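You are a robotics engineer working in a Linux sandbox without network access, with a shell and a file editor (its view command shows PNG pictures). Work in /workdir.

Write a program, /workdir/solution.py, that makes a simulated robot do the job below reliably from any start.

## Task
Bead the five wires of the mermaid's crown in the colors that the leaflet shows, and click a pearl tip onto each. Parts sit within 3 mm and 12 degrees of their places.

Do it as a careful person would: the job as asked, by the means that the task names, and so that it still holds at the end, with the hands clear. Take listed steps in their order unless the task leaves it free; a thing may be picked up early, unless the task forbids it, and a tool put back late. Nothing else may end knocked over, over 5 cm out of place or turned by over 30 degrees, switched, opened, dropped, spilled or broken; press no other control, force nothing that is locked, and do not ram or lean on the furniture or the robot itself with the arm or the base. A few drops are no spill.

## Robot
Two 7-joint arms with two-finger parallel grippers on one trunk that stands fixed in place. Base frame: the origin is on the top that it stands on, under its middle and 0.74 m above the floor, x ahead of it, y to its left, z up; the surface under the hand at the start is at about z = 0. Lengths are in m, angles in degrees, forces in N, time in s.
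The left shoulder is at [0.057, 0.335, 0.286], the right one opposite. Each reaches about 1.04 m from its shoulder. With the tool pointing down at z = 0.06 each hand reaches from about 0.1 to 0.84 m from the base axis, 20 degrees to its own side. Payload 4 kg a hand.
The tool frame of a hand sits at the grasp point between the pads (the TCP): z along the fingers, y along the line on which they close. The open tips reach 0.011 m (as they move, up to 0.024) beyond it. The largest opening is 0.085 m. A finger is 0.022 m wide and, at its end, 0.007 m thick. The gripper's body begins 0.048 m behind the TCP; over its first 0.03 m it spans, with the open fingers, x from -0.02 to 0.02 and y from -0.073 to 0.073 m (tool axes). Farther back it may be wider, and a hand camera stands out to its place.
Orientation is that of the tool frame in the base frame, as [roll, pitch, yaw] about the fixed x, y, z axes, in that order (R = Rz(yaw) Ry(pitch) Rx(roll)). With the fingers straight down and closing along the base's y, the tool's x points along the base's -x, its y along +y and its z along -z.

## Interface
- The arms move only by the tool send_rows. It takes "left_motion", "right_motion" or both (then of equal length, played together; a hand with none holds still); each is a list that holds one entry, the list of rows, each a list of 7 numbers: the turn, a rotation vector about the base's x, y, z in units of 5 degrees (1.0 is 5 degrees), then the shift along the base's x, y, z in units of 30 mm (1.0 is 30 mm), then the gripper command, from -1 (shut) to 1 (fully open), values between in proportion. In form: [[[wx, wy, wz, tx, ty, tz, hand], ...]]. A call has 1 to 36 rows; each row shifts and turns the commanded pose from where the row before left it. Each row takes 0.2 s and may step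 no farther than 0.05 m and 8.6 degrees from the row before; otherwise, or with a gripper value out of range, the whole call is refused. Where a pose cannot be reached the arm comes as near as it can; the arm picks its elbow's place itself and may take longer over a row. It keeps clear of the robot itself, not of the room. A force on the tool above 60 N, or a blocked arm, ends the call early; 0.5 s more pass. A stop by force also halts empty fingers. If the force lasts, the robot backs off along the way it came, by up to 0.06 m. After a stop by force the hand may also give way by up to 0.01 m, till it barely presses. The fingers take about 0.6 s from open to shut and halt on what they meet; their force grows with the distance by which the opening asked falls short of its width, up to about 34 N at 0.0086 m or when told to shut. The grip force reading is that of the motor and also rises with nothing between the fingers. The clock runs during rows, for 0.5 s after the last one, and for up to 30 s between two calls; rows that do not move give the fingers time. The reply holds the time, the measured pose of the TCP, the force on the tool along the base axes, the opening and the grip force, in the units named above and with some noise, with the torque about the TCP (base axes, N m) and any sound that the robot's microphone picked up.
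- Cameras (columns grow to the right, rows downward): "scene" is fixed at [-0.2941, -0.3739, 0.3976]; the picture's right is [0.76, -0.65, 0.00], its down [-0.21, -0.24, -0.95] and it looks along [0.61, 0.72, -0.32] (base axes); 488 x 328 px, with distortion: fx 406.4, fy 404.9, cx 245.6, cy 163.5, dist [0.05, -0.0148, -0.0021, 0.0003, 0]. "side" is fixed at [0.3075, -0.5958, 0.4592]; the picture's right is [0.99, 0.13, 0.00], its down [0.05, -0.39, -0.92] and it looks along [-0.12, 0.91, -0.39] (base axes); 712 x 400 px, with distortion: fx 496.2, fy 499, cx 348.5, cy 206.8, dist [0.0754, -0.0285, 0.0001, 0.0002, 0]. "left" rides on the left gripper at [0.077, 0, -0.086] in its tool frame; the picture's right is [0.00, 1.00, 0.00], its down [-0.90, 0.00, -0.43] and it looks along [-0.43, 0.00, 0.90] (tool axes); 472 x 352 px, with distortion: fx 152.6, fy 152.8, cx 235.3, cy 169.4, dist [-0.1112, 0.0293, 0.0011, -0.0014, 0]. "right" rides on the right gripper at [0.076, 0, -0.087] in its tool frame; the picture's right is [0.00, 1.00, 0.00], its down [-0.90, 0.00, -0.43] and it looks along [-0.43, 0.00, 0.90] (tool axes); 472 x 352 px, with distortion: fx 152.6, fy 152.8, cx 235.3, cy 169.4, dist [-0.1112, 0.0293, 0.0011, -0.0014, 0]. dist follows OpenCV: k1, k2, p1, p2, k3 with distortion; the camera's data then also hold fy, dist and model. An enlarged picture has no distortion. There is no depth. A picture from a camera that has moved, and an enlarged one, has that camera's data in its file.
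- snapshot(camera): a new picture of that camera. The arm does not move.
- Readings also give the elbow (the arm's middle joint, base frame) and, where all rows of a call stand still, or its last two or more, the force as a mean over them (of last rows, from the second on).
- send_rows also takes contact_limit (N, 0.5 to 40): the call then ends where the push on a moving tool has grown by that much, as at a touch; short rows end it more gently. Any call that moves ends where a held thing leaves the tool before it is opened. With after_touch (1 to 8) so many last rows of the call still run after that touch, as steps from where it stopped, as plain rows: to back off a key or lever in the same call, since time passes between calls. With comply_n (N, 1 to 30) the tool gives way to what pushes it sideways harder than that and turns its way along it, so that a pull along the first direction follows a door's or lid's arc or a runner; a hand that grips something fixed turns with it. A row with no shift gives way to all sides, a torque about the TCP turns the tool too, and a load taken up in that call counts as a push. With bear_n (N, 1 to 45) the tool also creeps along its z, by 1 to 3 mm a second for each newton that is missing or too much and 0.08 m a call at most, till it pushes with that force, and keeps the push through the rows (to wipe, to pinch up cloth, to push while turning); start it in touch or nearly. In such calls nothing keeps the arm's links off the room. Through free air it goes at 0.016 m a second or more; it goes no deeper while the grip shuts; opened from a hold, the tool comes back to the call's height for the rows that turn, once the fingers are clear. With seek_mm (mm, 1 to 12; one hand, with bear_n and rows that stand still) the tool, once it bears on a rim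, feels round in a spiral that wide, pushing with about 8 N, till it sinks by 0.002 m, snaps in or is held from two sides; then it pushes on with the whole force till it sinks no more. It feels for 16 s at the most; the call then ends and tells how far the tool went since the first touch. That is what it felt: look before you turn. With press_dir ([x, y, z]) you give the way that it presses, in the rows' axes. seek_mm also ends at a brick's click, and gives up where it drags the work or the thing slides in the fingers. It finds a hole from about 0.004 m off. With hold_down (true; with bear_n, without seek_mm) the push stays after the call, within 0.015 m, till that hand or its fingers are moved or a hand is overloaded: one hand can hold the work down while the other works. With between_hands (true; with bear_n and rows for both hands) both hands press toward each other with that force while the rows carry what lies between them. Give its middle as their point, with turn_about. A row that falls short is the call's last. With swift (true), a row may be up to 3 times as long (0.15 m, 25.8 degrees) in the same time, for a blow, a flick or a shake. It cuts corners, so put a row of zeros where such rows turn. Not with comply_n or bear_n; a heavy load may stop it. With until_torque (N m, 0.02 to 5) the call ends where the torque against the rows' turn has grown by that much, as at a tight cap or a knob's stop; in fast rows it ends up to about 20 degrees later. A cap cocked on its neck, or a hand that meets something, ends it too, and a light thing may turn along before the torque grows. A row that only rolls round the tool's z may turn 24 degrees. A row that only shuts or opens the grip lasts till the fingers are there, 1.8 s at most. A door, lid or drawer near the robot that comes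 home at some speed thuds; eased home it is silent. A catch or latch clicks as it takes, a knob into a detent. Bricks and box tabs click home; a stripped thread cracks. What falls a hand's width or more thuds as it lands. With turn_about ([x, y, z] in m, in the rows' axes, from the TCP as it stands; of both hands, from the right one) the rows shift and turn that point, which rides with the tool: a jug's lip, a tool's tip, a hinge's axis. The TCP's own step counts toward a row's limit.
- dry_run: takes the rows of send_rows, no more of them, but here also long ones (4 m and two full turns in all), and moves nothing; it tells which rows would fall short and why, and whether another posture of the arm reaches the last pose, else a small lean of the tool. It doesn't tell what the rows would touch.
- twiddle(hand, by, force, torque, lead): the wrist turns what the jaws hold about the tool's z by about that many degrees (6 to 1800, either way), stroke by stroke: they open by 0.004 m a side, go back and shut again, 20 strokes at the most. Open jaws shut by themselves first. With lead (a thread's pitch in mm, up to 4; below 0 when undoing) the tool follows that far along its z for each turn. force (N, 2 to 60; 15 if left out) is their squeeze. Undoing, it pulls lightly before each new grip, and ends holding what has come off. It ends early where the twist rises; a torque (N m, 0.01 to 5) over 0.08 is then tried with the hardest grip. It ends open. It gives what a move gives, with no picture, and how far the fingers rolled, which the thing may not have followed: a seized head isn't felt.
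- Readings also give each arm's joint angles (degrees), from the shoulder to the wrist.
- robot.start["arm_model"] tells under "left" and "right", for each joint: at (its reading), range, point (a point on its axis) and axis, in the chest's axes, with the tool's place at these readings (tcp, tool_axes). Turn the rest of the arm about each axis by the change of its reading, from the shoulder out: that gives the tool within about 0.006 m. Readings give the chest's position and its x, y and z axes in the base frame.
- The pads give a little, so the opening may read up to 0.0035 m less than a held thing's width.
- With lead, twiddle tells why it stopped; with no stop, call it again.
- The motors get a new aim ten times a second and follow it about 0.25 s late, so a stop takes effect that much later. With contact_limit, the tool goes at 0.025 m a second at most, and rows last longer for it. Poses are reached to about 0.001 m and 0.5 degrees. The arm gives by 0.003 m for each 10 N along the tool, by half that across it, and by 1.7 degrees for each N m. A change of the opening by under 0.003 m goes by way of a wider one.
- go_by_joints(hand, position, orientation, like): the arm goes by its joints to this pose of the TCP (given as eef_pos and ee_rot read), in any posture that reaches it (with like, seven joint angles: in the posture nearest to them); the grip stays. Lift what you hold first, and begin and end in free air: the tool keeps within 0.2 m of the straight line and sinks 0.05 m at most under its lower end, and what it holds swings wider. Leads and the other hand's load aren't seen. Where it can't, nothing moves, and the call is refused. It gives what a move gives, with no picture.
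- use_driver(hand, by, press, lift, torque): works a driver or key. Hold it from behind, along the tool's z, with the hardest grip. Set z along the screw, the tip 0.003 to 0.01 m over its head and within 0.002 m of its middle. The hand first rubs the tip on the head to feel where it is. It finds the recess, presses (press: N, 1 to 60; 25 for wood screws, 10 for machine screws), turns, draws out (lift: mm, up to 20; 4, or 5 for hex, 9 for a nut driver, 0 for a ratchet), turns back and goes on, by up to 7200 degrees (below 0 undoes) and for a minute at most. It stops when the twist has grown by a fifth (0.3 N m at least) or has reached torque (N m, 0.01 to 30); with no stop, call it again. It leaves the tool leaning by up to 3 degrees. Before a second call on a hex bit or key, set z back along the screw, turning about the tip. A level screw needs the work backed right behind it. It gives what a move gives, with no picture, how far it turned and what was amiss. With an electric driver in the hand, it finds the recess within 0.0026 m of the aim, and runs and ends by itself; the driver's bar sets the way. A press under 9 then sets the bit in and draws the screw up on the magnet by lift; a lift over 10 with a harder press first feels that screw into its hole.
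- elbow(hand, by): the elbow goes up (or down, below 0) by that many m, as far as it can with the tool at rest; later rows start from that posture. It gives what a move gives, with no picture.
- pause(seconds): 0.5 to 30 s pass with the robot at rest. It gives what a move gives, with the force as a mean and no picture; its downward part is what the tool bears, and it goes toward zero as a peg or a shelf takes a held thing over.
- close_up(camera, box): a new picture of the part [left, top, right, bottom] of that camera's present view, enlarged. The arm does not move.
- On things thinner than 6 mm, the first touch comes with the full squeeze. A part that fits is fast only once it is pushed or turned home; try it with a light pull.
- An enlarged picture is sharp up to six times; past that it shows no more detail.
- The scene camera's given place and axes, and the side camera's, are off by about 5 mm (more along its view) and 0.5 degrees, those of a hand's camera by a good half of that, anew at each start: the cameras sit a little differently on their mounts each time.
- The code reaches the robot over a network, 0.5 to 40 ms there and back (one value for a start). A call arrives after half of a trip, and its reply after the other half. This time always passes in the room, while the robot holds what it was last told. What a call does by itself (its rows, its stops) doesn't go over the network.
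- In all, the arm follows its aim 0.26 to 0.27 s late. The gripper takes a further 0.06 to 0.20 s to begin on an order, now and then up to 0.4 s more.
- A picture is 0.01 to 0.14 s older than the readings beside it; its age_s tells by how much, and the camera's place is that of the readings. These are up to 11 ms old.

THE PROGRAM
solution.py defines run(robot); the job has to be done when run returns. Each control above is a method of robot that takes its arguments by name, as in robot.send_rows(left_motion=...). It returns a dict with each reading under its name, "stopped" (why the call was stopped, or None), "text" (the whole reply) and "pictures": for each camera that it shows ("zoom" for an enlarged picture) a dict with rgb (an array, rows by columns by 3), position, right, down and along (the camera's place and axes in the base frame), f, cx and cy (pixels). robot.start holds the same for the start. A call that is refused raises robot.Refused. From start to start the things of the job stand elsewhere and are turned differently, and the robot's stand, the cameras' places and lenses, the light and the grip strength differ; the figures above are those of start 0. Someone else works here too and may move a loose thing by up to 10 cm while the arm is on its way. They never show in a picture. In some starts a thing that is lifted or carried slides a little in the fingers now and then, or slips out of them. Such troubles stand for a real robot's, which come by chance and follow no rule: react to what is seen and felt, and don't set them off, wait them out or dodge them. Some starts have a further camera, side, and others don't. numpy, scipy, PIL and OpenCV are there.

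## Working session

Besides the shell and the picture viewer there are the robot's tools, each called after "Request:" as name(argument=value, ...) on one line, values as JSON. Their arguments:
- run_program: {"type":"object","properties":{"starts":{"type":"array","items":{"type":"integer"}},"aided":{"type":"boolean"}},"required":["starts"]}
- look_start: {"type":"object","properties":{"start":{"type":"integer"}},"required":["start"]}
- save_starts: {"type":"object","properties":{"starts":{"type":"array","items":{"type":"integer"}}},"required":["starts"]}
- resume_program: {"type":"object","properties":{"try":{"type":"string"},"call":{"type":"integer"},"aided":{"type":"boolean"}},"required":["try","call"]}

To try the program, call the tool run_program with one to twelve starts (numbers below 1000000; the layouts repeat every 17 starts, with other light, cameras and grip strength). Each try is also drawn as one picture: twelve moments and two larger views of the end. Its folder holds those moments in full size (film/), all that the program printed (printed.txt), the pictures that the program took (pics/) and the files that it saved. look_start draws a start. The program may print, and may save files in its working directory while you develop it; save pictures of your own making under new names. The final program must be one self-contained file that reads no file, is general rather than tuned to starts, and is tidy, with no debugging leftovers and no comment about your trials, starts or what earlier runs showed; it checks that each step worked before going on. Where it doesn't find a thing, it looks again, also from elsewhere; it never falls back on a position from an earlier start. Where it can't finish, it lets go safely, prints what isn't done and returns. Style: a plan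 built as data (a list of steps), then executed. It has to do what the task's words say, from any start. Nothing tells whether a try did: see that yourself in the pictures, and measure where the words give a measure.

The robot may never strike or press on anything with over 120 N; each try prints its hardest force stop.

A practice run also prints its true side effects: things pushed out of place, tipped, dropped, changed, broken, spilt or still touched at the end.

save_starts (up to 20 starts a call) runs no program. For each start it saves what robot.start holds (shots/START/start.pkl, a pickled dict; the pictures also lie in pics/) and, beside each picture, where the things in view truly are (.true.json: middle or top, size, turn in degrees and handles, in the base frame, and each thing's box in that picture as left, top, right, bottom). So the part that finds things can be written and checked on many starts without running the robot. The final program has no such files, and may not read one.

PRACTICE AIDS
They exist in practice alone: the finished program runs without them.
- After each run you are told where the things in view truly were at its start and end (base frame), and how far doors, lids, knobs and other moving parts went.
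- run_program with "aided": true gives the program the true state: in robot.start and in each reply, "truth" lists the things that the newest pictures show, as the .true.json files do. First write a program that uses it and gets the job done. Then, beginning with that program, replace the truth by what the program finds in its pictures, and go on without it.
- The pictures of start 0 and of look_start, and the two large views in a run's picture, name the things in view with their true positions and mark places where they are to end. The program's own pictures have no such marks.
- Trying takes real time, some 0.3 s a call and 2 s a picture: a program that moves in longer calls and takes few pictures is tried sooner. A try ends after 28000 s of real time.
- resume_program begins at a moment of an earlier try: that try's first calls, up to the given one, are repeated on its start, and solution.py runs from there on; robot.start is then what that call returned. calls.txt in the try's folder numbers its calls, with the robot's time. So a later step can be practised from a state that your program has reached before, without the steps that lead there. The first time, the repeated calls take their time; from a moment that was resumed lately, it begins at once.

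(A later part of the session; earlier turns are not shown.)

```bash
cd /workdir; cat src/e_arm.py src/f_room.py
```

```text
# ---------------------------------------------------------------- the arms

UPPER_ARM, FOREARM, WRIST, SHOULDER_HEIGHT, ELBOW_RADIUS = 0.4208, 0.3143, 0.31, 0.286, 0.07
WRIST_RANGE, GREATEST_TWIST, GREATEST_BEND = (0.258, 0.722), 135, 112
FULL_OPENING, FINGER_END, PAD_HALF = 0.085, 24 * MM, 11 * MM


class Trouble(Exception):
    """A step cannot be done."""


class Mishap(Exception):
    """Something did not go as planned, but the step can be tried again."""


@lru_cache
def hand_balls(width):
    """Balls (x, y, z, radius) in the tool's frame that cover the hand at an opening."""
    half = width / 2 / MM
    finger = [(x, half + radius, z, radius)
              for z, radius, xs in ((20.5, 3.5, (-8, 0, 8)), (14, 4.5, (-7, 0, 7)),
                                    (6, 6.5, (-5, 5)), (-4, 9, (-3, 3))) for x in xs]
    finger += [(0, half + 11, -15, 14), (0, half / 2 + 30, -32, 20), (0, half / 4 + 42, -56, 26),
               (0, 15, -68, 25), (58, 28, -150, 32)]
    body = [(x, 0, z, radius) for x, z, radius in ((-41, -96, 22), (-41, -114, 22), (50, -105, 26),
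                                                   (80, -100, 30))]
    body += [(0, 0, z, 48) for z in range(-120, -300, -40)] + [(0, 0, -WRIST / MM, 58)]
    return np.array(finger + [(x, -y, z, radius) for x, y, z, radius in finger] + body) * MM


class Linkage:
    """The joints of an arm and where they put its tool."""

    def __init__(self, model):
        chest = SHOULDER_HEIGHT * UP
        self.known, self.limits = np.array(model["at"]), np.array(model["range"])
        self.points, self.axes = model["point"] + chest, unit(np.array(model["axis"]))
        self.tool = Frame(model["tcp"] + chest, np.array(model["tool_axes"]).T)

    def place(self, joints):
        """The tool's frame, a point on the axis of each joint, and these axes."""
        moved, points, axes = Frame(np.zeros(3), np.eye(3)), [], []
        for point, axis, angle in zip(self.points, self.axes, joints - self.known):
            points.append(moved.outer(point))
            axes.append(moved.axes @ axis)
            rotation = turn(axis * angle)
            moved = moved.carry(Frame(point - rotation @ point, rotation))
        return moved.carry(self.tool), np.array(points), np.array(axes)

    def elbow(self, joints):
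        return self.place(joints)[1][3]

    def allows(self, joints):
        spare = np.minimum(joints - self.limits[:, 0], self.limits[:, 1] - joints)
        return np.all(spare > [12, 3, 12, 1, 12, 1, 12])

    def approach(self, joints, goal):
        """The least change of the joints that brings the tool to a nearby frame, as rows do."""
        for _ in range(2):
            tool, points, axes = self.place(joints)
            slopes = np.hstack([np.cross(axes, tool.origin - points), axes])
            error = np.append(goal.origin - tool.origin, cv2.Rodrigues(goal.axes @ tool.axes.T)[0])
            joints = joints + np.degrees(slopes @ np.linalg.solve(slopes.T @ slopes + 1e-5 * np.eye(6), error))
        return joints

    def posture(self, upper_arm, forearm, goal):
        """The joints for these links in an upright plane, with the wrist turned least."""
        swing = bearing(upper_arm + forearm)
        first, second = (degrees(atan2(link @ heading(swing), link[2])) for link in (upper_arm, forearm))
        joints = np.array([swing * self.axes[0, 2], first, 0, (second - first) % 360, 0, 0, 0])
        straight, _, axes = self.place(joints)
        basis = np.column_stack([np.cross(axes[5], axes[4]), axes[5], axes[4]])
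        rest = basis.T @ goal.axes @ straight.axes.T @ basis
        side = 1 if rest[0, 2] >= 0 else -1
        joints[4:] = np.degrees([atan2(side * rest[1, 2], side * rest[0, 2]),
                                 side * np.arccos(np.clip(rest[2, 2], -1, 1)),
                                 atan2(side * rest[2, 1], -side * rest[2, 0]) * np.sign(axes[6] @ axes[4])])
        return self.approach(joints, goal)


class Arm:
    """One arm with its gripper and its camera."""

    def __init__(self, robot, side):
        self.robot, self.side = robot, side
        self.linkage = Linkage(robot.start["arm_model"][side])
        self.shoulder = np.append(self.linkage.points[0, :2], SHOULDER_HEIGHT)
        self.note(robot.start)
        self.lens = View(robot.start["pictures"][side])
        self.mount = self.tool.relative(self.lens.camera)
        self.white = white_of(self.lens)
        self.width = FULL_OPENING
        self.calibrated = False
        self.held = self.grip = None

    def note(self, reply):
        """Take over the readings of a reply."""
        def reading(name):
            return np.array(reply[f"{self.side}_{name}"], float)

        axes = Rotation.from_euler("xyz", reading("ee_rot"), degrees=True).as_matrix()
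        yaw = bearing(axes[:, 1]) + 90
        pitch = np.degrees(np.arctan2(axes[:, 2] @ heading(yaw), -axes[2, 2]))
        self.tool = Frame(reading("eef_pos"), axes)
        self.pose = Pose(*self.tool.origin, yaw, pitch)
        self.opening, self.elbow = float(reading("opening")), reading("elbow")
        self.joints = reading("joint angles")
        self.stopped, self.report = reply.get("stopped"), reply.get("text", "")

    # ---- what the arm can do

    def wrist(self, pose):
        return pose.tcp - WRIST * tool_axes(pose.yaw, pose.pitch)[:, 2]

    def polar(self, pose):
        """The wrist's distance and bearing from the base, and the tool's yaw from that bearing."""
        wrist = self.wrist(pose) - self.shoulder
        return hypot(*wrist[:2]), bearing(wrist), wrap(pose.yaw - bearing(wrist))

    def elbow_for(self, pose):
        """Where the raised elbow stands in a pose, or None if that is out of reach."""
        wrist = self.wrist(pose) - self.shoulder
        far = np.linalg.norm(wrist)
        if not WRIST_RANGE[0] < far < WRIST_RANGE[1]:
            return None
        rise = np.arcsin(wrist[2] / far) + np.arccos(
            (UPPER_ARM ** 2 + far ** 2 - FOREARM ** 2) / (2 * UPPER_ARM * far))
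        elbow = UPPER_ARM * (np.cos(rise) * heading(bearing(wrist)) + np.sin(rise) * UP)
        straightness = (wrist - elbow) @ pose.frame.axes[:, 2] / FOREARM
        return self.shoulder + elbow if straightness > cos(radians(GREATEST_BEND)) else None

    def strain(self, pose):
        """A cost for working with a twisted wrist or near the ends of the arm's reach."""
        wrist = (self.wrist(pose) - self.shoulder).tolist()
        far, swing = hypot(*wrist), bearing(wrist)
        twist = wrap(pose.yaw - swing)
        spare = min(far - WRIST_RANGE[0], WRIST_RANGE[1] - far)
        if spare < 0 or abs(twist) > GREATEST_TWIST or abs(swing) > 125:
            return np.inf
        return (twist / 150) ** 2 + max(0.0, 1 - spare / 0.025)

    def posture(self, pose):
        elbow = self.elbow_for(pose)
        return self.linkage.posture(elbow - self.shoulder, self.wrist(pose) - elbow, pose.frame)

    def rehearse(self, joints, legs):
        """The joints row by row along some legs, or None if they would whirl or reach a limit."""
        course = [joints]
        for pose in self.paced(legs, 0.02, 4):
            course.append(self.linkage.approach(course[-1], pose.frame))
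            if abs(course[-1] - course[-2]).max() > 12 or not self.linkage.allows(course[-1]):
                return None
        return course

    @staticmethod
    def balls(tool, elbow, width):
        """Balls (x, y, z, radius) that cover the hand and the forearm."""
        hand = hand_balls(round(width, 3))
        forearm = np.linspace([*tool.outer([0, 0, -WRIST]), 0.05], [*elbow, ELBOW_RADIUS], 5)[1:]
        return np.vstack([np.column_stack([tool.outer(hand[:, :3]), hand[:, 3]]), forearm])

    def arc(self, start, goal):
        """Poses from start to goal that swing the wrist round the base."""
        ends = np.array([(*self.polar(pose), pose.pitch, pose.z) for pose in (start, goal)])
        count = 2 + int(np.max(abs(ends[1] - ends[0]) / [0.015, 2, 8, 4, 0.03]))
        poses = []
        for far, swing, twist, pitch, z in np.linspace(*ends, count):
            wrist = self.shoulder + far * heading(swing)
            poses.append(Pose.placing([0, 0, -WRIST], wrist, swing + twist, pitch)._replace(z=z))
        return poses

    def can_follow(self, legs):
        """Ask the robot whether its joints and its own body allow these legs."""
        poses = [pose for leg in legs for pose in leg]
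        picked = [poses[round(i)] for i in np.linspace(0, len(poses) - 1, min(len(poses), 30))]
        return "fall short" not in self.robot.dry_run(**self.motion(self.rows(picked)))["text"]

    # ---- moving

    def motion(self, rows):
        return {f"{self.side}_motion": [rows]}

    def rows(self, poses):
        frames = [self.tool] + [pose.frame for pose in poses]
        return [[*map(float, Rotation.from_matrix(b.axes @ a.axes.T).as_rotvec(degrees=True) / 5),
                 *map(float, (b.origin - a.origin) / 0.03), float(2 * self.width / FULL_OPENING - 1)]
                for a, b in zip(frames, frames[1:])]

    @staticmethod
    def paced(legs, pace, turning=7.5):
        """Poses one row apart along some legs, with a gentle start and end to each."""
        poses = []
        for leg in map(np.array, legs):
            leg[:, 3] = np.unwrap(leg[:, 3], period=360)
            steps = np.diff(leg, axis=0)
            length = np.cumsum(np.append(0, np.maximum(np.linalg.norm(steps[:, :3], axis=1) / pace,
                                                       np.linalg.norm(steps[:, 3:], axis=1) / turning)))
            if length[-1] > 0.01:
                shares = np.r_[0.4, np.ones(int(length[-1] + 0.2)), 0.4] if length[-1] > 0.5 else np.ones(1)
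                marks = np.cumsum(shares) / shares.sum() * length[-1]
                poses += [Pose(*values) for values in zip(*(np.interp(marks, length, c) for c in leg.T))]
        return poses

    def command(self, control, **arguments):
        """Use a control that moves the arm; False if it was stopped."""
        self.note(control(**arguments))
        if self.grip and abs(self.opening - self.grip) > 2.5 * MM:
            self.grip = None
            raise Mishap(f"the {self.held.kind.name} has slipped from the fingertips")
        return not self.stopped

    def send(self, rows, **options):
        return all(self.command(self.robot.send_rows, **self.motion(rows[first:first + 36]), **options)
                   for first in range(0, len(rows), 36))

    def follow(self, legs, pace=0.045):
        """Go along the legs and come to rest."""
        poses = self.paced(legs, min(pace, 0.03) if self.held else pace)
        if not self.send(self.rows(poses + [legs[-1][-1]] * 3)):
            raise Mishap(f"the {self.side} arm was stopped: {self.stopped}")

    def swing_to(self, pose):
        """Go by the joints to a pose in free air, which also sets the posture right."""
        joints = self.posture(pose)
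        stages = np.linspace(self.joints, joints, 2 + int(abs(joints - self.joints)[:6].max() / 70))[1:]
        for like, tool in zip(stages, [self.linkage.place(stage)[0] for stage in stages[:-1]] + [pose.frame]):
            angles = Rotation.from_matrix(tool.axes).as_euler("xyz", degrees=True)
            if not self.command(self.robot.go_by_joints, hand=self.side, position=tool.origin.tolist(),
                                orientation=angles.tolist(), like=like.tolist()):
                raise Mishap(f"the {self.side} arm was stopped: {self.stopped}")

    def move(self, goal):
        self.follow([[self.pose, goal]], 0.02)

    def settle(self, goal):
        """Take out what is left of the way to a nearby pose."""
        for tolerance in (0.7 * MM, 1.2 * MM):
            if apart(self.pose, goal) > tolerance or self.pose.remoteness(goal) > 4 * MM:
                self.move(goal)

    def feel_towards(self, goal, limit, pace=2.5 * MM):
        """Go straight to the goal unless the force grows by the limit; True at such a touch."""
        count = int(np.linalg.norm(goal.tcp - self.pose.tcp) / pace) + 1
        poses = [self.pose.shifted(share * (goal.tcp - self.pose.tcp))
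                 for share in np.arange(1, count + 1) / count]
        return not self.send(self.rows(poses), contact_limit=limit)

    def set_width(self, width):
        self.width = width
        self.send([[0.0] * 6 + [float(2 * width / FULL_OPENING - 1)]] * 3)

    # ---- looking

    def look(self, point, zoom=6.0):
        """An enlarged picture round a point."""
        camera = self.tool.carry(self.mount)
        size = np.array(self.lens.rgb.shape[1::-1])
        half = size / zoom / 2
        middle = np.clip(self.lens.project(point, camera), half, size - half)
        box = [int(round(value)) for value in (*(middle - half), *(middle + half))]
        return View(self.robot.close_up(camera=self.side, box=box)["pictures"]["zoom"], camera)

    def look_wide(self):
        picture = self.robot.snapshot(camera=self.side)["pictures"][self.side]
        return View(picture, self.tool.carry(self.mount))

    def own_bulk(self):
        """Balls that cover what the camera sees of the hand and of a held part."""
        balls = hand_balls(round(self.opening, 3))
        balls = balls[balls[:, 2] > -70 * MM]
        if self.held:
            balls = np.vstack([balls, [*self.held.middle, 10 * MM]])
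        return np.column_stack([self.tool.outer(balls[:, :3]), balls[:, 3]])


# ---------------------------------------------------------------- obstacles and routes
# Most obstacles are upright posts, given as (x, y, radius, bottom, top).

TRUNK = ([(0, 0, 0.055, 0, 0.095), (0, 0, 0.03, 0, 0.22), (-0.05, 0, 0.05, 0, 0.9)]
         + [(x, 0, 0.032, 0, 0.113) for x in (-0.08, -0.04, 0.025, 0.048)])
TABLE_CELL = 0.01
TABLE = lattice(np.arange(0.03, 0.7, TABLE_CELL), span(0.8, TABLE_CELL), [PART_LEVEL])
CLUTTER_HEIGHT, MAT_HEIGHT = 0.06, 5 * MM


class Obstacles:
    """What stands in the way at one moment."""

    def __init__(self, posts, leaflet, wall):
        self.posts, self.leaflet, self.wall = np.array(posts, np.float32).T, leaflet, wall

    def gaps(self, points):
        """How far each point is from the nearest obstacle."""
        x, y, radius, bottom, top = self.posts
        places = points.astype(np.float32)[..., None]
        level = np.sqrt((places[..., 0, :] - x) ** 2 + (places[..., 1, :] - y) ** 2) - radius
        upright = np.maximum(bottom - places[..., 2, :], places[..., 2, :] - top)
        gaps = np.where((level > 0) & (upright > 0), np.sqrt(level ** 2 + upright ** 2),
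                        np.maximum(level, upright)).min(-1)
        if self.wall:
            gaps = np.minimum(gaps, -self.wall.inner(points)[..., 1])
        if self.leaflet:
            right, _, before = np.moveaxis(self.leaflet.inner(points), -1, 0)
            over = points[..., 2] - PAGE_HEIGHT * sin(radians(PAGE_SLOPE))
            behind = (points - self.leaflet.origin) @ np.cross(UP, self.leaflet.axes[:, 0])
            own = np.maximum.reduce([abs(right) - PAGE_HALF, before, over])
            next_in_line = np.maximum.reduce([1.8 * PAGE_HALF - right, before - 0.02, over])
            gaps = np.minimum.reduce([gaps, own, next_in_line, 0.2 - behind])
        return gaps

    def room_for(self, tool, elbow, width, held):
        """The least gap that a forearm, its hand and a held part leave."""
        balls = Arm.balls(tool, elbow, width)
        if held:
            balls = np.vstack([balls, [*tool.outer(held.middle), 10 * MM]])
        bulk = balls[balls[:, 3] > 12 * MM]
        return min(np.min(self.gaps(balls[:, :3]) - balls[:, 3]),
                   np.min(bulk[:, 2] - bulk[:, 3]) - MAT_HEIGHT)

    def clearance(self, arm, pose, width, held=None):
        """The least gap that an arm leaves in a pose; below zero if it cannot take it."""
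        elbow = arm.elbow_for(pose)
        return -1.0 if elbow is None else self.room_for(pose.frame, elbow, width, held)

    def tightness(self, move):
        """A cost for how little room a move leaves on the way down from its hover."""
        gaps = []
        for rise in (0, 7 * MM, 20 * MM, move.hover.z - move.pose.z):
            gaps.append(self.clearance(move.arm, move.pose.raised(rise), move.width))
            if gaps[-1] < 0:
                return np.inf
        above = self.clearance(move.arm, move.pose._replace(z=0.14), move.width)
        return 2 * max(0.0, 1 - min(gaps[1:]) / (7 * MM)) + np.clip(1 - above / 0.02, 0, 1)

    def open_to(self, eye, points, margin):
        """Whether the lines of sight from the eye to the points pass every obstacle by the margin."""
        steps = np.r_[np.arange(0, 0.13, 0.01), np.arange(0.13, 0.36, 0.03)]
        points = np.asarray(points)[..., None, :]
        steps = np.minimum(steps[:, None], np.linalg.norm(eye - points, axis=-1, keepdims=True))
        return self.gaps(points + steps * unit(eye - points)).min(-1) > margin

    def hops(self, arm, start, goal):
        """Ways (lists of legs) that go up, across and down again, the better ones first."""
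        def gap(poses):
            return min(self.clearance(arm, pose, width, arm.held) for pose in poses)

        width = max(arm.opening, arm.width)
        found, lowest = [], max(min(start.z, goal.z), 0.04)
        for height in lowest + np.r_[0:0.12:0.02, 0.12:0.32:0.04]:
            rise, sink = (pose._replace(z=max(pose.z, height)) for pose in (start, goal))
            arc = arm.arc(rise, sink)
            across = gap(arc[1:-1] or arc[-1:])
            upright = [low.raised(by) for low, high in ((start, rise), (goal, sink))
                       for by in np.arange(high.z - low.z, 0.005, -0.02)]
            if across > 0 and gap(upright or arc[-1:]) > 0:
                found.append((height - 20 * min(across, 14 * MM), [[start, rise], arc, [sink, goal]]))
                if across > 14 * MM:
                    break
        return [legs for _, legs in sorted(found, key=lambda entry: entry[0])]

    def joints_after(self, arm, joints, legs, drift=np.inf):
        """The joints at the end of some legs; None if the elbow would stray or meet something."""
        course = arm.rehearse(joints, legs)
        if course is None:
            return None
        elbows = np.array([arm.linkage.elbow(joints) for joints in course[::2] + course[-1:]])
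        gaps, proper = self.gaps(elbows), arm.elbow_for(legs[-1][-1])
        if gaps.min() < min(ELBOW_RADIUS, gaps[0] - 2 * MM) or np.linalg.norm(elbows[-1] - proper) > drift:
            return None
        return course[-1]

    def lofts(self, arm, pose):
        """Poses in free air over or near a pose."""
        for height, out in product((0.15, 0.23, 0.33), (0, -0.08, 0.08)):
            top = pose.shifted(out * heading(arm.polar(pose)[1]))._replace(z=max(pose.z, height))
            if self.clearance(arm, top, max(arm.opening, arm.width), arm.held) > 0.015:
                yield top

    def leap(self, arm, goal):
        """The legs up into free air and the legs down to a goal, with a clear swing between them."""
        ups = [(legs, joints) for top in self.lofts(arm, arm.pose) for legs in self.hops(arm, arm.pose, top)[:1]
               if (joints := self.joints_after(arm, arm.joints, legs)) is not None]
        if arm.pose.z > 0.14:
            ups.insert(0, (None, arm.joints))
        for top in self.lofts(arm, goal):
            posture = arm.posture(top)
            for down in self.hops(arm, top, goal)[:1] if arm.linkage.allows(posture) else ():
                if self.joints_after(arm, posture, down, 0.1) is None:
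                    continue
                for up, joints in ups:
                    course = np.linspace(joints, posture, 3 + int(abs(posture - joints).max() / 4))
                    gaps = [self.room_for(tool, points[3], max(arm.opening, arm.width), arm.held)
                            for tool, points, _ in map(arm.linkage.place, course)]
                    if min(gaps) > min(0.012, gaps[0] - 2 * MM):
                        return up, down
        return None


class Room:
    """All that is known of the table and the things on it."""

    def __init__(self, arms):
        self.arms = arms
        self.crown = self.leaflet = self.wall = None
        self.stacks = [[] for _ in WIRE_FEET]
        self.parts = []
        self.coloured, self.bare = np.zeros((2, len(TABLE)), bool)

    def stack_height(self, wire):
        return sum(kind.height for kind in self.stacks[wire])

    def on_wire(self, wire, height):
        """The point of a wire at a height over its collar."""
        return self.crown.outer(WIRE_FEET[wire] + height * UP)

    def floor_at(self, point):
        """The height of what a loose part at a place would lie on."""
        far = apart(point, self.crown.origin)
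        return CUSHION_HEIGHT if far < BAND_OUTSIDE else STAND_HEIGHT if far < STAND_RADIUS else 0.0

    def crown_posts(self, bare_wire):
        x, y, _ = self.crown.origin
        posts = [(x, y, STAND_RADIUS, 0, STAND_HEIGHT - MM), (x, y, BAND_OUTSIDE, 0, CUSHION_HEIGHT - MM)]
        posts += [(*place[:2], 12 * MM, 0, 9 * MM) for place in self.crown.outer(BRACKETS)]
        for wire, (x, y, z) in enumerate(self.crown.outer(WIRE_FEET)):
            if wire != bare_wire:
                width = max([COLLAR_RADIUS] + [kind.radius for kind in self.stacks[wire]])
                posts += [(x, y, width, 0, z + self.stack_height(wire)),
                          (x, y, 2 * MM, 0, z + WIRE_LENGTHS[wire])]
        return posts

    def obstacles(self, loose=True, but=None, bare_wire=None, other_than=None):
        """The obstacles: with or without loose things, less one part or wire, with an idle arm."""
        posts = TRUNK + (self.crown_posts(bare_wire) if self.crown else [])
        for arm in self.arms:
            posts += [(*arm.shoulder[:2], 0.051, 0, 0.25), (*arm.shoulder[:2], 0.07, 0.22, 0.4)]
            if other_than not in (None, arm):
                upper = np.linspace([*arm.shoulder, 0.06], [*arm.elbow, 0.06], 8)
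                posts += [(x, y, r, z - r, z + r)
                          for x, y, z, r in np.vstack([upper, arm.balls(arm.tool, arm.elbow, arm.opening)])
                          if r > 6 * MM]
        if loose:
            posts += [(*part.middle[:2], part.kind.radius + 2 * MM, 0,
                       self.floor_at(part.middle) + MAT_HEIGHT + part.kind.height)
                      for part in self.parts if part is not but]
            posts += [(x, y, 0.75 * TABLE_CELL, 0, CLUTTER_HEIGHT) for x, y, _ in TABLE[self.coloured]]
            if self.bare.any():
                beyond = TABLE[self.bare & (TABLE[:, 0] > 0.15), 1].min() - 1.0
                posts.append((self.crown.origin[0], beyond, 1.02, 0, CLUTTER_HEIGHT))
        return Obstacles(posts, self.leaflet, self.wall)

    def take_in(self, view, white, floors):
        """Bring the parts, the clutter and the bare places up to date from a picture from above."""
        fixed, eye = self.obstacles(loose=False), view.camera.origin

        def in_sight(floor, point):
            return (point[0] > TABLE[0, 0] - TABLE_CELL and self.floor_at(point) == floor
                    and fixed.open_to(eye, point, MM))

        seen = [part for floor in floors for part in spot_parts(view, white, floor, partial(in_sight, floor))]
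        kept = [part for part in self.parts
                if not (view.shows(view.project(part.middle), 25) and fixed.open_to(eye, part.middle, 6 * MM))]
        self.parts = []
        for part in sorted(kept + seen, key=lambda part: -part.score):
            if all(apart(part.middle, other.middle) > 11 * MM for other in self.parts):
                self.parts.append(part)
        cells = np.flatnonzero(view.shows(view.project(TABLE), 6))
        cells = cells[fixed.open_to(eye, TABLE[cells], 6 * MM)]
        self.coloured[cells], self.bare[cells] = surface_at(view, TABLE[cells], white)
        for part in self.parts:
            self.coloured &= np.linalg.norm((TABLE - part.middle)[:, :2], axis=1) > 16 * MM

    def free_spots(self):
        """Places in the middle of a bare patch, well away from everything."""
        patches = self.bare.reshape(len(np.unique(TABLE[:, 0])), -1).astype(np.uint8)
        spots = TABLE[cv2.erode(patches, np.ones((3, 3)), borderValue=0).ravel() > 0] * [1, 1, 0]
        spots = spots[(np.round(spots[:, :2] / TABLE_CELL) % 2 == 0).all(1)]
        return spots[self.obstacles().gaps(spots) > 0.025]
```

```bash
cd /workdir; cat src/g_plan.py; cat src/i_run.py; cat dev.py spy.py replay.py mkdev.sh
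```

```text
# ---------------------------------------------------------------- choosing moves

YAWS, PITCH_RANGE = range(0, 360, 15), (-42, 62)
RELAY_COST, SWITCH_COST = 2.0, 0.4
HEADROOM = 18 * MM


class Move(NamedTuple):
    """An arm comes to the hover and goes down to the pose, with its fingers this wide apart."""
    cost: float
    arm: Arm
    pose: Pose
    hover: Pose
    width: float
    held: Part = None
    onto_wire: bool = False


def cheapest_first(moves, surcharge):
    """The possible moves by rising cost; a surcharge is worked out only when its turn comes."""
    queue = [(move.cost, index, False, move) for index, move in enumerate(moves) if move.cost < np.inf]
    heapify(queue)
    while queue:
        cost, index, complete, move = heappop(queue)
        if complete:
            yield move._replace(cost=cost)
        elif (extra := surcharge(move)) < np.inf:
            heappush(queue, (cost + extra, index, True, move))


def lowest_corner(pitch):
    """The corner of the pads that hangs lowest at a pitch, in the tool's frame."""
    return np.array([-np.sign(pitch) * PAD_HALF, 0, FINGER_END])


def upward(pitch):
    """The room's upward direction in the tool's frame."""
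    return tool_axes(0, pitch)[2]


def thickness(held):
    across = np.array([0.0, 1.0, 0.0])
    return held.extent(across) + held.extent(-across)


class Planner:
    """Lists the ways to look at, pick up and put down a part."""

    def __init__(self, room):
        self.room = room
        self.busy = None
        self.failed_grasps = []

    def effort(self, arm, pose, eagerness=0.5):
        way = eagerness * arm.pose.remoteness(pose) if arm is self.busy else SWITCH_COST + eagerness * 0.4
        return arm.strain(pose) + way

    def vantages(self, arm, point, earlier, obstacles):
        """Poses with a clear, close view of a point, from another side than the earlier views."""
        sight = np.array([-sin(radians(19)), 0, cos(radians(19))])
        sides = [unit(view.camera.origin - point) for view in earlier]
        moves = []
        for far, yaw, pitch in product((0.18, 0.26), YAWS, range(-30, 46, 15)):
            pose = Pose.placing(arm.mount.origin + far * sight, point, yaw, pitch)
            if all(-pose.frame.axes @ sight @ side < cos(radians(32)) for side in sides):
                cost = self.effort(arm, pose, 3) + 10 * far + abs(pitch) / 90
                moves.append(Move(cost, arm, pose, pose, arm.width))

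        def hindrance(move):
            eye = move.pose.frame.outer(arm.mount.origin)
            clear = (obstacles.clearance(arm, move.pose, arm.width) > 12 * MM
                     and obstacles.open_to(eye, point + 12 * MM * unit(eye - point), 5 * MM))
            return 0 if clear else np.inf

        return cheapest_first(moves, hindrance)

    def overlooks(self, point):
        """Poses high over a point of the table."""
        poses = [(Pose(point[0] - 0.02 + x, point[1] + y, 0.35, 0, 0), 12 * np.hypot(x, y))
                 for x, y in product((0, 0.04, 0.08, 0.12, -0.05), (0, -0.06, 0.06, -0.12))]
        moves = [Move(off + self.effort(arm, pose, 0) + abs(pose.y - arm.shoulder[1]), arm, pose, pose, FULL_OPENING)
                 for arm in self.room.arms if arm.calibrated for pose, off in poses if pose.x > 0.17]
        obstacles = self.room.obstacles()
        return cheapest_first(moves, lambda move: 0 if obstacles.clearance(
            move.arm, move.pose, move.width) > 0.02 else np.inf)

    @staticmethod
    def grips(part):
        """(cost, yaw, pitch, how the part would lie in the tool's frame) for the ways to take it."""
        upright = part.tilt < 8
        turns = (0, 180, 90, 270) if part.tilt > 60 else (0, 180)
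        yaws = YAWS if upright else bearing(part.axis) + np.array(turns)
        reach = part.extent(-UP) - (2 * MM if upright else 1.2 * MM)
        for pitch in range(-40, 41, 8) if upright else range(-40, 61, 5):
            corner, up = lowest_corner(pitch), upward(pitch)
            usual = -np.clip(0.35 * pitch, -8.5, 8.5) * MM
            for x in {usual, *span(6 * MM, 6 * MM if upright else 3 * MM)}:
                depth = (reach - (x - corner[0]) * up[0]) / -up[2]
                cost = abs(pitch) / 60 + abs(x - usual) / (8 * MM if upright else 40 * MM)
                for yaw in yaws if depth > 1.5 * MM else ():
                    axes = turn([0, 0, yaw]) if upright else part.frame.axes
                    frame = Frame(np.array([x, 0, FINGER_END - depth]), tool_axes(yaw, pitch).T @ axes)
                    yield cost, yaw, pitch, Part(part.kind, frame)

    def grasps(self, part, wire):
        """Ways to pick up a part, reckoning with what each leaves to be done."""
        obstacles, onward, moves = self.room.obstacles(but=part), {}, []
        spots = self.resting_places(wire, part.middle)
        for cost, yaw, pitch, held in self.grips(part):
            pose = Pose.placing(held.middle, part.middle, yaw, pitch)
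            hover, width = pose.raised(0.03), thickness(held)
            cost += 1.5 * sum(failed.remoteness(pose) < 0.05 for failed in self.failed_grasps)
            for arm in self.room.arms:
                effort = cost + self.effort(arm, pose)
                moves += [Move(effort + extra, arm, pose, hover, width + spare, held)
                          for spare, extra in ((10 * MM, 0), (5 * MM, 1))]

        def surcharge(move):
            tightness = obstacles.tightness(move)
            if tightness == np.inf:
                return tightness
            key = (move.arm.side, *np.round(move.held.middle, 4), *np.round(move.held.axis, 2))
            if key not in onward:
                outlets = self.outlets(move.arm, move.held, wire, move.pose, obstacles, spots)
                onward[key] = next((outlet.cost for outlet in outlets), np.inf)
            return tightness + onward[key]

        return cheapest_first(moves, surcharge)

    def outlets(self, arm, held, wire, start, obstacles, spots):
        """Ways to let go of a held part: on its wire, or on the table for a better grip."""
        dear = []
        threadings = cheapest_first(self.threadings(arm, held, wire, start), obstacles.tightness)
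        for move in threadings:
            if move.cost > RELAY_COST:
                dear = [move]
                break
            yield move
        set_downs = cheapest_first(self.set_downs(arm, held, start, spots), obstacles.tightness)
        yield from merge(chain(dear, threadings), set_downs, key=lambda move: move.cost)

    def threadings(self, arm, held, wire, start):
        axis = held.axis * (np.sign(held.axis @ upward(10)) if held.kind.two_ended else 1)
        pitch = np.degrees(np.arctan2(axis[0], -axis[2]))
        if abs(axis[1]) > sin(radians(12)) or not PITCH_RANGE[0] - 6 < pitch < PITCH_RANGE[1]:
            return []
        mouth = held.middle - axis * held.kind.height / 2
        foot = self.room.on_wire(wire, 0)
        levels = [(self.room.stack_height(wire), 0)]
        if held.kind is not PEARL_TIP:
            levels += [(levels[0][0] + 4 * MM, 0.5), (WIRE_LENGTHS[wire] - 10 * MM, 1.2)]
        moves, width = [], thickness(held) + 7 * MM
        for yaw in YAWS:
            pose = Pose.placing(mouth, foot, yaw, pitch)
            hover = pose.raised(WIRE_LENGTHS[wire] + HEADROOM)
            cost = arm.strain(pose.raised(levels[0][0])) + start.remoteness(hover) + (pitch / 30) ** 2
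            moves += [Move(cost + extra, arm, pose.raised(level), hover, width, held, True)
                      for level, extra in levels]
        return moves

    @staticmethod
    def landings(held):
        """(cost, pitch, height of its middle, stands) for standing a held part up or laying it down."""
        standing, lying = [], []
        for pitch in range(PITCH_RANGE[0], PITCH_RANGE[1] + 1, 2):
            up = upward(pitch)
            tilt = held.carried_by(Frame(np.zeros(3), tool_axes(0, pitch))).tilt
            height = max(held.extent(-up), (held.middle - lowest_corner(pitch)) @ up)
            drop = height - held.extent(-up)
            if drop < 6 * MM and tilt < 22:
                standing.append((tilt / 15 + drop / (4 * MM), pitch, height, True))
            elif drop < 6 * MM and abs(tilt - 90) < 10:
                lying.append((3 + abs(tilt - 90) / 15 + drop / (4 * MM) + abs(pitch) / 90, pitch, height, False))
        return [min(found) for found in (standing, lying) if found]

    def resting_places(self, wire, near):
        """(cost, place) for a choice of free spots from which an upright hand can serve a wire."""
        def effort(spot, arm):
            places = (spot + 0.025 * UP, self.room.on_wire(wire, 0.03))
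            return sum(arm.strain(Pose(*place, bearing(place - arm.shoulder), 0)) for place in places)

        rated = [(2 * apart(spot, near) + 2 * apart(spot, self.room.crown.origin)
                  + min(effort(spot, arm) for arm in self.room.arms), spot) for spot in self.room.free_spots()]
        chosen = []
        for cost, spot in sorted(rated, key=lambda entry: entry[0]):
            if len(chosen) < 20 and all(apart(spot, other) > 0.045 for _, other in chosen):
                chosen.append((cost, spot))
        return chosen

    def set_downs(self, arm, held, start, spots):
        moves, width = [], thickness(held) + 10 * MM
        for (extra, pitch, height, stands), (cost, spot), yaw in product(self.landings(held), spots, YAWS[::2]):
            pose = Pose.placing(held.middle, spot + height * UP, yaw, pitch)
            cost += RELAY_COST + extra + arm.strain(pose) + start.remoteness(pose)
            if not stands:
                again = Pose(*pose.tcp, bearing(pose.frame.axes @ held.axis), -15)
                cost += 2 * min(other.strain(again) for other in self.room.arms)
            moves.append(Move(cost, arm, pose, pose.raised(0.03), width, held))
        return moves


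# ---------------------------------------------------------------- the plan

ATTEMPTS = 8


class Step(NamedTuple):
    """A method of the job, and the wire and the kind of part that it is about, if any."""
    action: str
    wire: int = None
    kind: Kind = None

    def __str__(self):
        words = self.action.replace("_", " ")
        return words if self.wire is None else f"{words} a {self.kind.name} on wire {self.wire + 1}"


PREPARATION = [Step("raise_arms"), Step("find_crown"), Step("read_leaflet"), Step("survey_table")]
ENDING = [Step("withdraw")]


def assembly(pattern):
    """The leaflet's beads, layer by layer, and then a pearl tip for each wire."""
    tips = [(wire, PEARL_TIP) for wire in range(len(WIRE_FEET))]
    return [Step("mount", wire, kind) for wire, kind in pattern + tips]


def attempt(robot, job, step):
    """Do a step, trying again after mishaps; False if it cannot be done."""
    for _ in range(ATTEMPTS):
        try:
            getattr(job, step.action)(*(value for value in step[1:] if value is not None))
            return True
        except (Mishap, robot.Refused) as mishap:
            print(f"Mishap in '{step}': {mishap}.")
            with suppress(Mishap, robot.Refused):
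                job.recover()
        except Trouble as trouble:
            print(f"Giving up '{step}': {trouble}.")
            break
    return False


def execute(robot, job, plan):
    """Do the steps in order, except those that build on a failed one; returns what is not done."""
    undone = []
    for step in plan:
        blocked = any(failed.wire in (None, step.wire) for failed in undone)
        if blocked or not attempt(robot, job, step):
            undone.append(step)
    return undone


def run(robot):
    job = Job(robot)
    undone = execute(robot, job, PREPARATION)
    undone += ["bead the crown"] if undone else execute(robot, job, assembly(job.pattern))
    undone += execute(robot, job, ENDING)
    print("Not done: " + "; ".join(map(str, undone)) + "." if undone else "The crown is finished.")


# ---- development harness
import pickle as _pk, time as _tm, traceback as _tb, sys as _sys, re as _re
_out=None
def log(*a):
    print(*[np.round(x,4) if isinstance(x,(np.ndarray,float,tuple)) else x for x in a],file=_out or _sys.stdout,flush=True)
class _Proxy:
    def __init__(s,robot):
        s._r=robot; s.start=robot.start; s.Refused=robot.Refused; s._f=open('calls.pkl','wb'); _pk.dump(('start',{},dict(robot.start)),s._f); s.n=0; s.t=0; s.last=robot.start; s._truth={}
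    def __getattr__(s,name):
        def call(**k):
            try: r=getattr(s._r,name)(**k)
            except s.Refused as e: log(f'[{s.n}] REFUSED',name,str(e)[:250]); raise
            _pk.dump((name,k,dict(r)),s._f); s._f.flush(); s.n+=1; s.t=r.get('time_s',s.t)
            if 'left_eef_pos' in r and name!='dry_run': s.last=r
            if r.get('truth') and name in('close_up','snapshot'):
                T=r['truth']
                T=T if isinstance(T,list) else T.get('things',[])
                s._truth={i:t for i,t in enumerate(T) if isinstance(t,dict) and 'centre' in t}
            if r.get('stopped') and 'as much as was asked' not in r['stopped']: log(f'[{s.n}] STOP',r['stopped'])
            for m in _re.findall(r'heard[^\n]*',r.get('text','')): log(f'[{s.n}]',m)
            if name=='elbow': log(f'[{s.n}] ELBOW',k)
            if name=='dry_run' and 'fall short' in r['text']: log(f'[{s.n}] DRY',r['text'][:250].replace('\n',' '))
            return r
        return call
def _wrap(fn):
    def run(robot):
        global _out,ROBOT
        _out=open('out.txt','w'); ROBOT=_Proxy(robot); t=_tm.time()
        try: fn(ROBOT)
        except Exception: _tb.print_exc(file=_out); print('CRASH',_tb.format_exc()[-300:])
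        import resource
        log('END calls',ROBOT.n,'sim',ROBOT.t,'wall',_tm.time()-t,'cpu',_tm.process_time(),'MB',resource.getrusage(0).ru_maxrss//1024)
    return run

# ---- development logging
def _truths():
    return getattr(ROBOT,'_truth',{})
def _near_truth(p):
    best=None
    for t in _truths().values():
        d=np.array(t['centre'])-p
        if best is None or np.linalg.norm(d)<np.linalg.norm(best[1]): best=(t,d)
    return '' if best is None else f"truth {best[0].get('name')} err {np.round(-best[1]*1e3,1)}"
def _P(p): return '(%.3f %.3f %.3f y%.0f p%.0f)'%tuple(p)
def _spy(cls,name,before=None,after=None):
    f=getattr(cls,name) if cls else globals()[name]
    def g(*a,**k):
        if before: log(f'[{ROBOT.n} {ROBOT.t:.0f}s]',name,before(*a,**k))
        try: r=f(*a,**k)
        except Exception as e:
            if not getattr(e,'_seen',0): e._seen=1; log(f'[{ROBOT.n} {ROBOT.t:.0f}s] !!',name,repr(e))
            raise
        if after:
            try: s=after(r,*a)
            except Exception as e: s='logfail '+repr(e)
            if s: log(f'[{ROBOT.n} {ROBOT.t:.0f}s]   ',name,s)
        return r
    if cls: setattr(cls,name,g)
    else: globals()[name]=g
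def _arm(a):
    w=a.elbow_for(a.pose); q=ROBOT.last.get(a.side+'_joint angles')
    return f"{a.side[0]} {_P(a.pose)} elbow {-1 if w is None else np.linalg.norm(w-a.elbow)*1e3:.0f} q{[int(x) for x in q]}"
def _H(h): return f"{h.kind.name} at {np.round(h.middle*1e3,1)} ax {np.round(h.axis,2)} s{h.score:.2f}"
for _n in ('raise_arms','find_crown','read_leaflet','survey_table','recover'): _spy(Job,_n,lambda *a:'')
_spy(Job,'mount',lambda s,w,k:f'======== {k.name} wire {w}')
_spy(Job,'travel',None,lambda r,s,a,g:('' if r else 'NO ROUTE '+_P(g)+' from ')+_arm(a))
_spy(None,'measure_crown',None,lambda r,*a:f'{np.round(r.frame.origin*1e3,1)} az {bearing(r.frame.axes[:,0]):.1f} s{r.score:.2f} mount {np.round(r.mount_change*[1e3,1e3,1e3,1,1,1],2)}')
_spy(Job,'survey',None,lambda r,s,*p:str(sorted(x.kind.name[:2] for x in s.room.parts)))
_spy(None,'read_pattern',None,lambda r,*a:str(r and [(w,k.name[:2]) for w,k in r]))
_spy(None,'measure_part',None,lambda r,v,g:f'{len(v)} views {_H(r)} tilt {r.tilt:.0f} moved {np.round((r.middle-g.middle)*1e3,1)} {_near_truth(r.middle)}')
_spy(None,'measure_held',None,lambda r,v,t,h:f'{_H(r)} change {np.round((r.middle-h.middle)*1e3,1)} {_near_truth(t.outer(r.middle))}')
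_spy(Job,'take_first',None,lambda r,s,m,p:'' if p.startswith('look') else f'{p}: cost {r.cost:.2f} {_P(r.pose)} w{r.width*1e3:.0f} wire={r.onto_wire}')
_spy(Arm,'feel_towards',None,lambda r,a,g,l,*x:f"lim {l} touch {r} off {np.round((a.pose.tcp-g.tcp)*1e3,1)} F{ROBOT.last.get(a.side+'_wrist_force')} {'SNAP' if 'snap' in a.report else ''}")
_spy(Arm,'set_width',None,lambda r,a,w:f'{w*1e3:.1f} -> {a.opening*1e3:.1f}')
_spy(Job,'sits_on',None,lambda r,*a:str(r))
_spy(Job,'fetch'); _spy(Job,'bring'); _spy(Job,'put_on',None,lambda r,s,m,p:f'{r} probe {p*1e3}'); _spy(Job,'put_aside',lambda *a:''); _spy(Job,'check_hold'); _spy(Job,'deliver')
_spy(Arm,'swing_to',None,lambda r,a,p:f'{_arm(a)} want {[int(x) for x in a.posture(p)]}')
_fit=fit
def fit(*a,**k):
    global _LF
    _LF=_fit(*a,**k); return _LF
def _tc(r,v,c,st):
    f=_LF.frame; pts=f.outer(crown_outline(f.inner(v.camera.origin),st)[0]); sh=v.sample(v.open,v.project(pts)[None]).mean()
    return f"{'ok' if r else 'UNCLEAR'} {np.round(f.origin[:2]*1e3,1)} az {bearing(f.axes[:,0]):.1f} shown {sh:.2f} rel {_LF.score/sh:.2f} moved {np.round((f.origin-c.origin)[:2]*1e3,1)} {wrap(bearing(f.axes[:,0])-bearing(c.axes[:,0])):.1f}"
_spy(None,'track_crown',None,_tc); _spy(Job,'inspect')
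_settle_part=settle_part
def settle_part(views,guess,shifts,leeway):
    r=_settle_part(views,guess,shifts,leeway)
    if leeway[0]==0.5*MM: log('        on wire',_H(r),'off',np.round((r.middle-guess.middle)*1e3,1),_near_truth(r.middle))
    return r
run=_wrap(run)
"""smoke test: feed recorded replies to solution.py while the call names match"""
import sys,os,pickle
sys.path.insert(0,'/workdir'); from dl import calls
import solution
C=calls(sys.argv[1]); os.makedirs('/tmp/rp',exist_ok=True); os.chdir('/tmp/rp')
class End(BaseException): pass
class R:
    start=C[0][2]; Refused=KeyError; i=0
    def __getattr__(s,name):
        def call(**k):
            s.i+=1
            if s.i>=len(C) or C[s.i][0]!=name or s.i>int(sys.argv[2]): raise End(f'replay ends at {s.i} {name}')
            return C[s.i][2]
        return call
try: solution.run(R())
except End as e: print(e)
#!/bin/sh
cd /workdir && cat src/*.py > core.py && cat core.py dev.py spy.py > solution.py && python -c "import solution"
```

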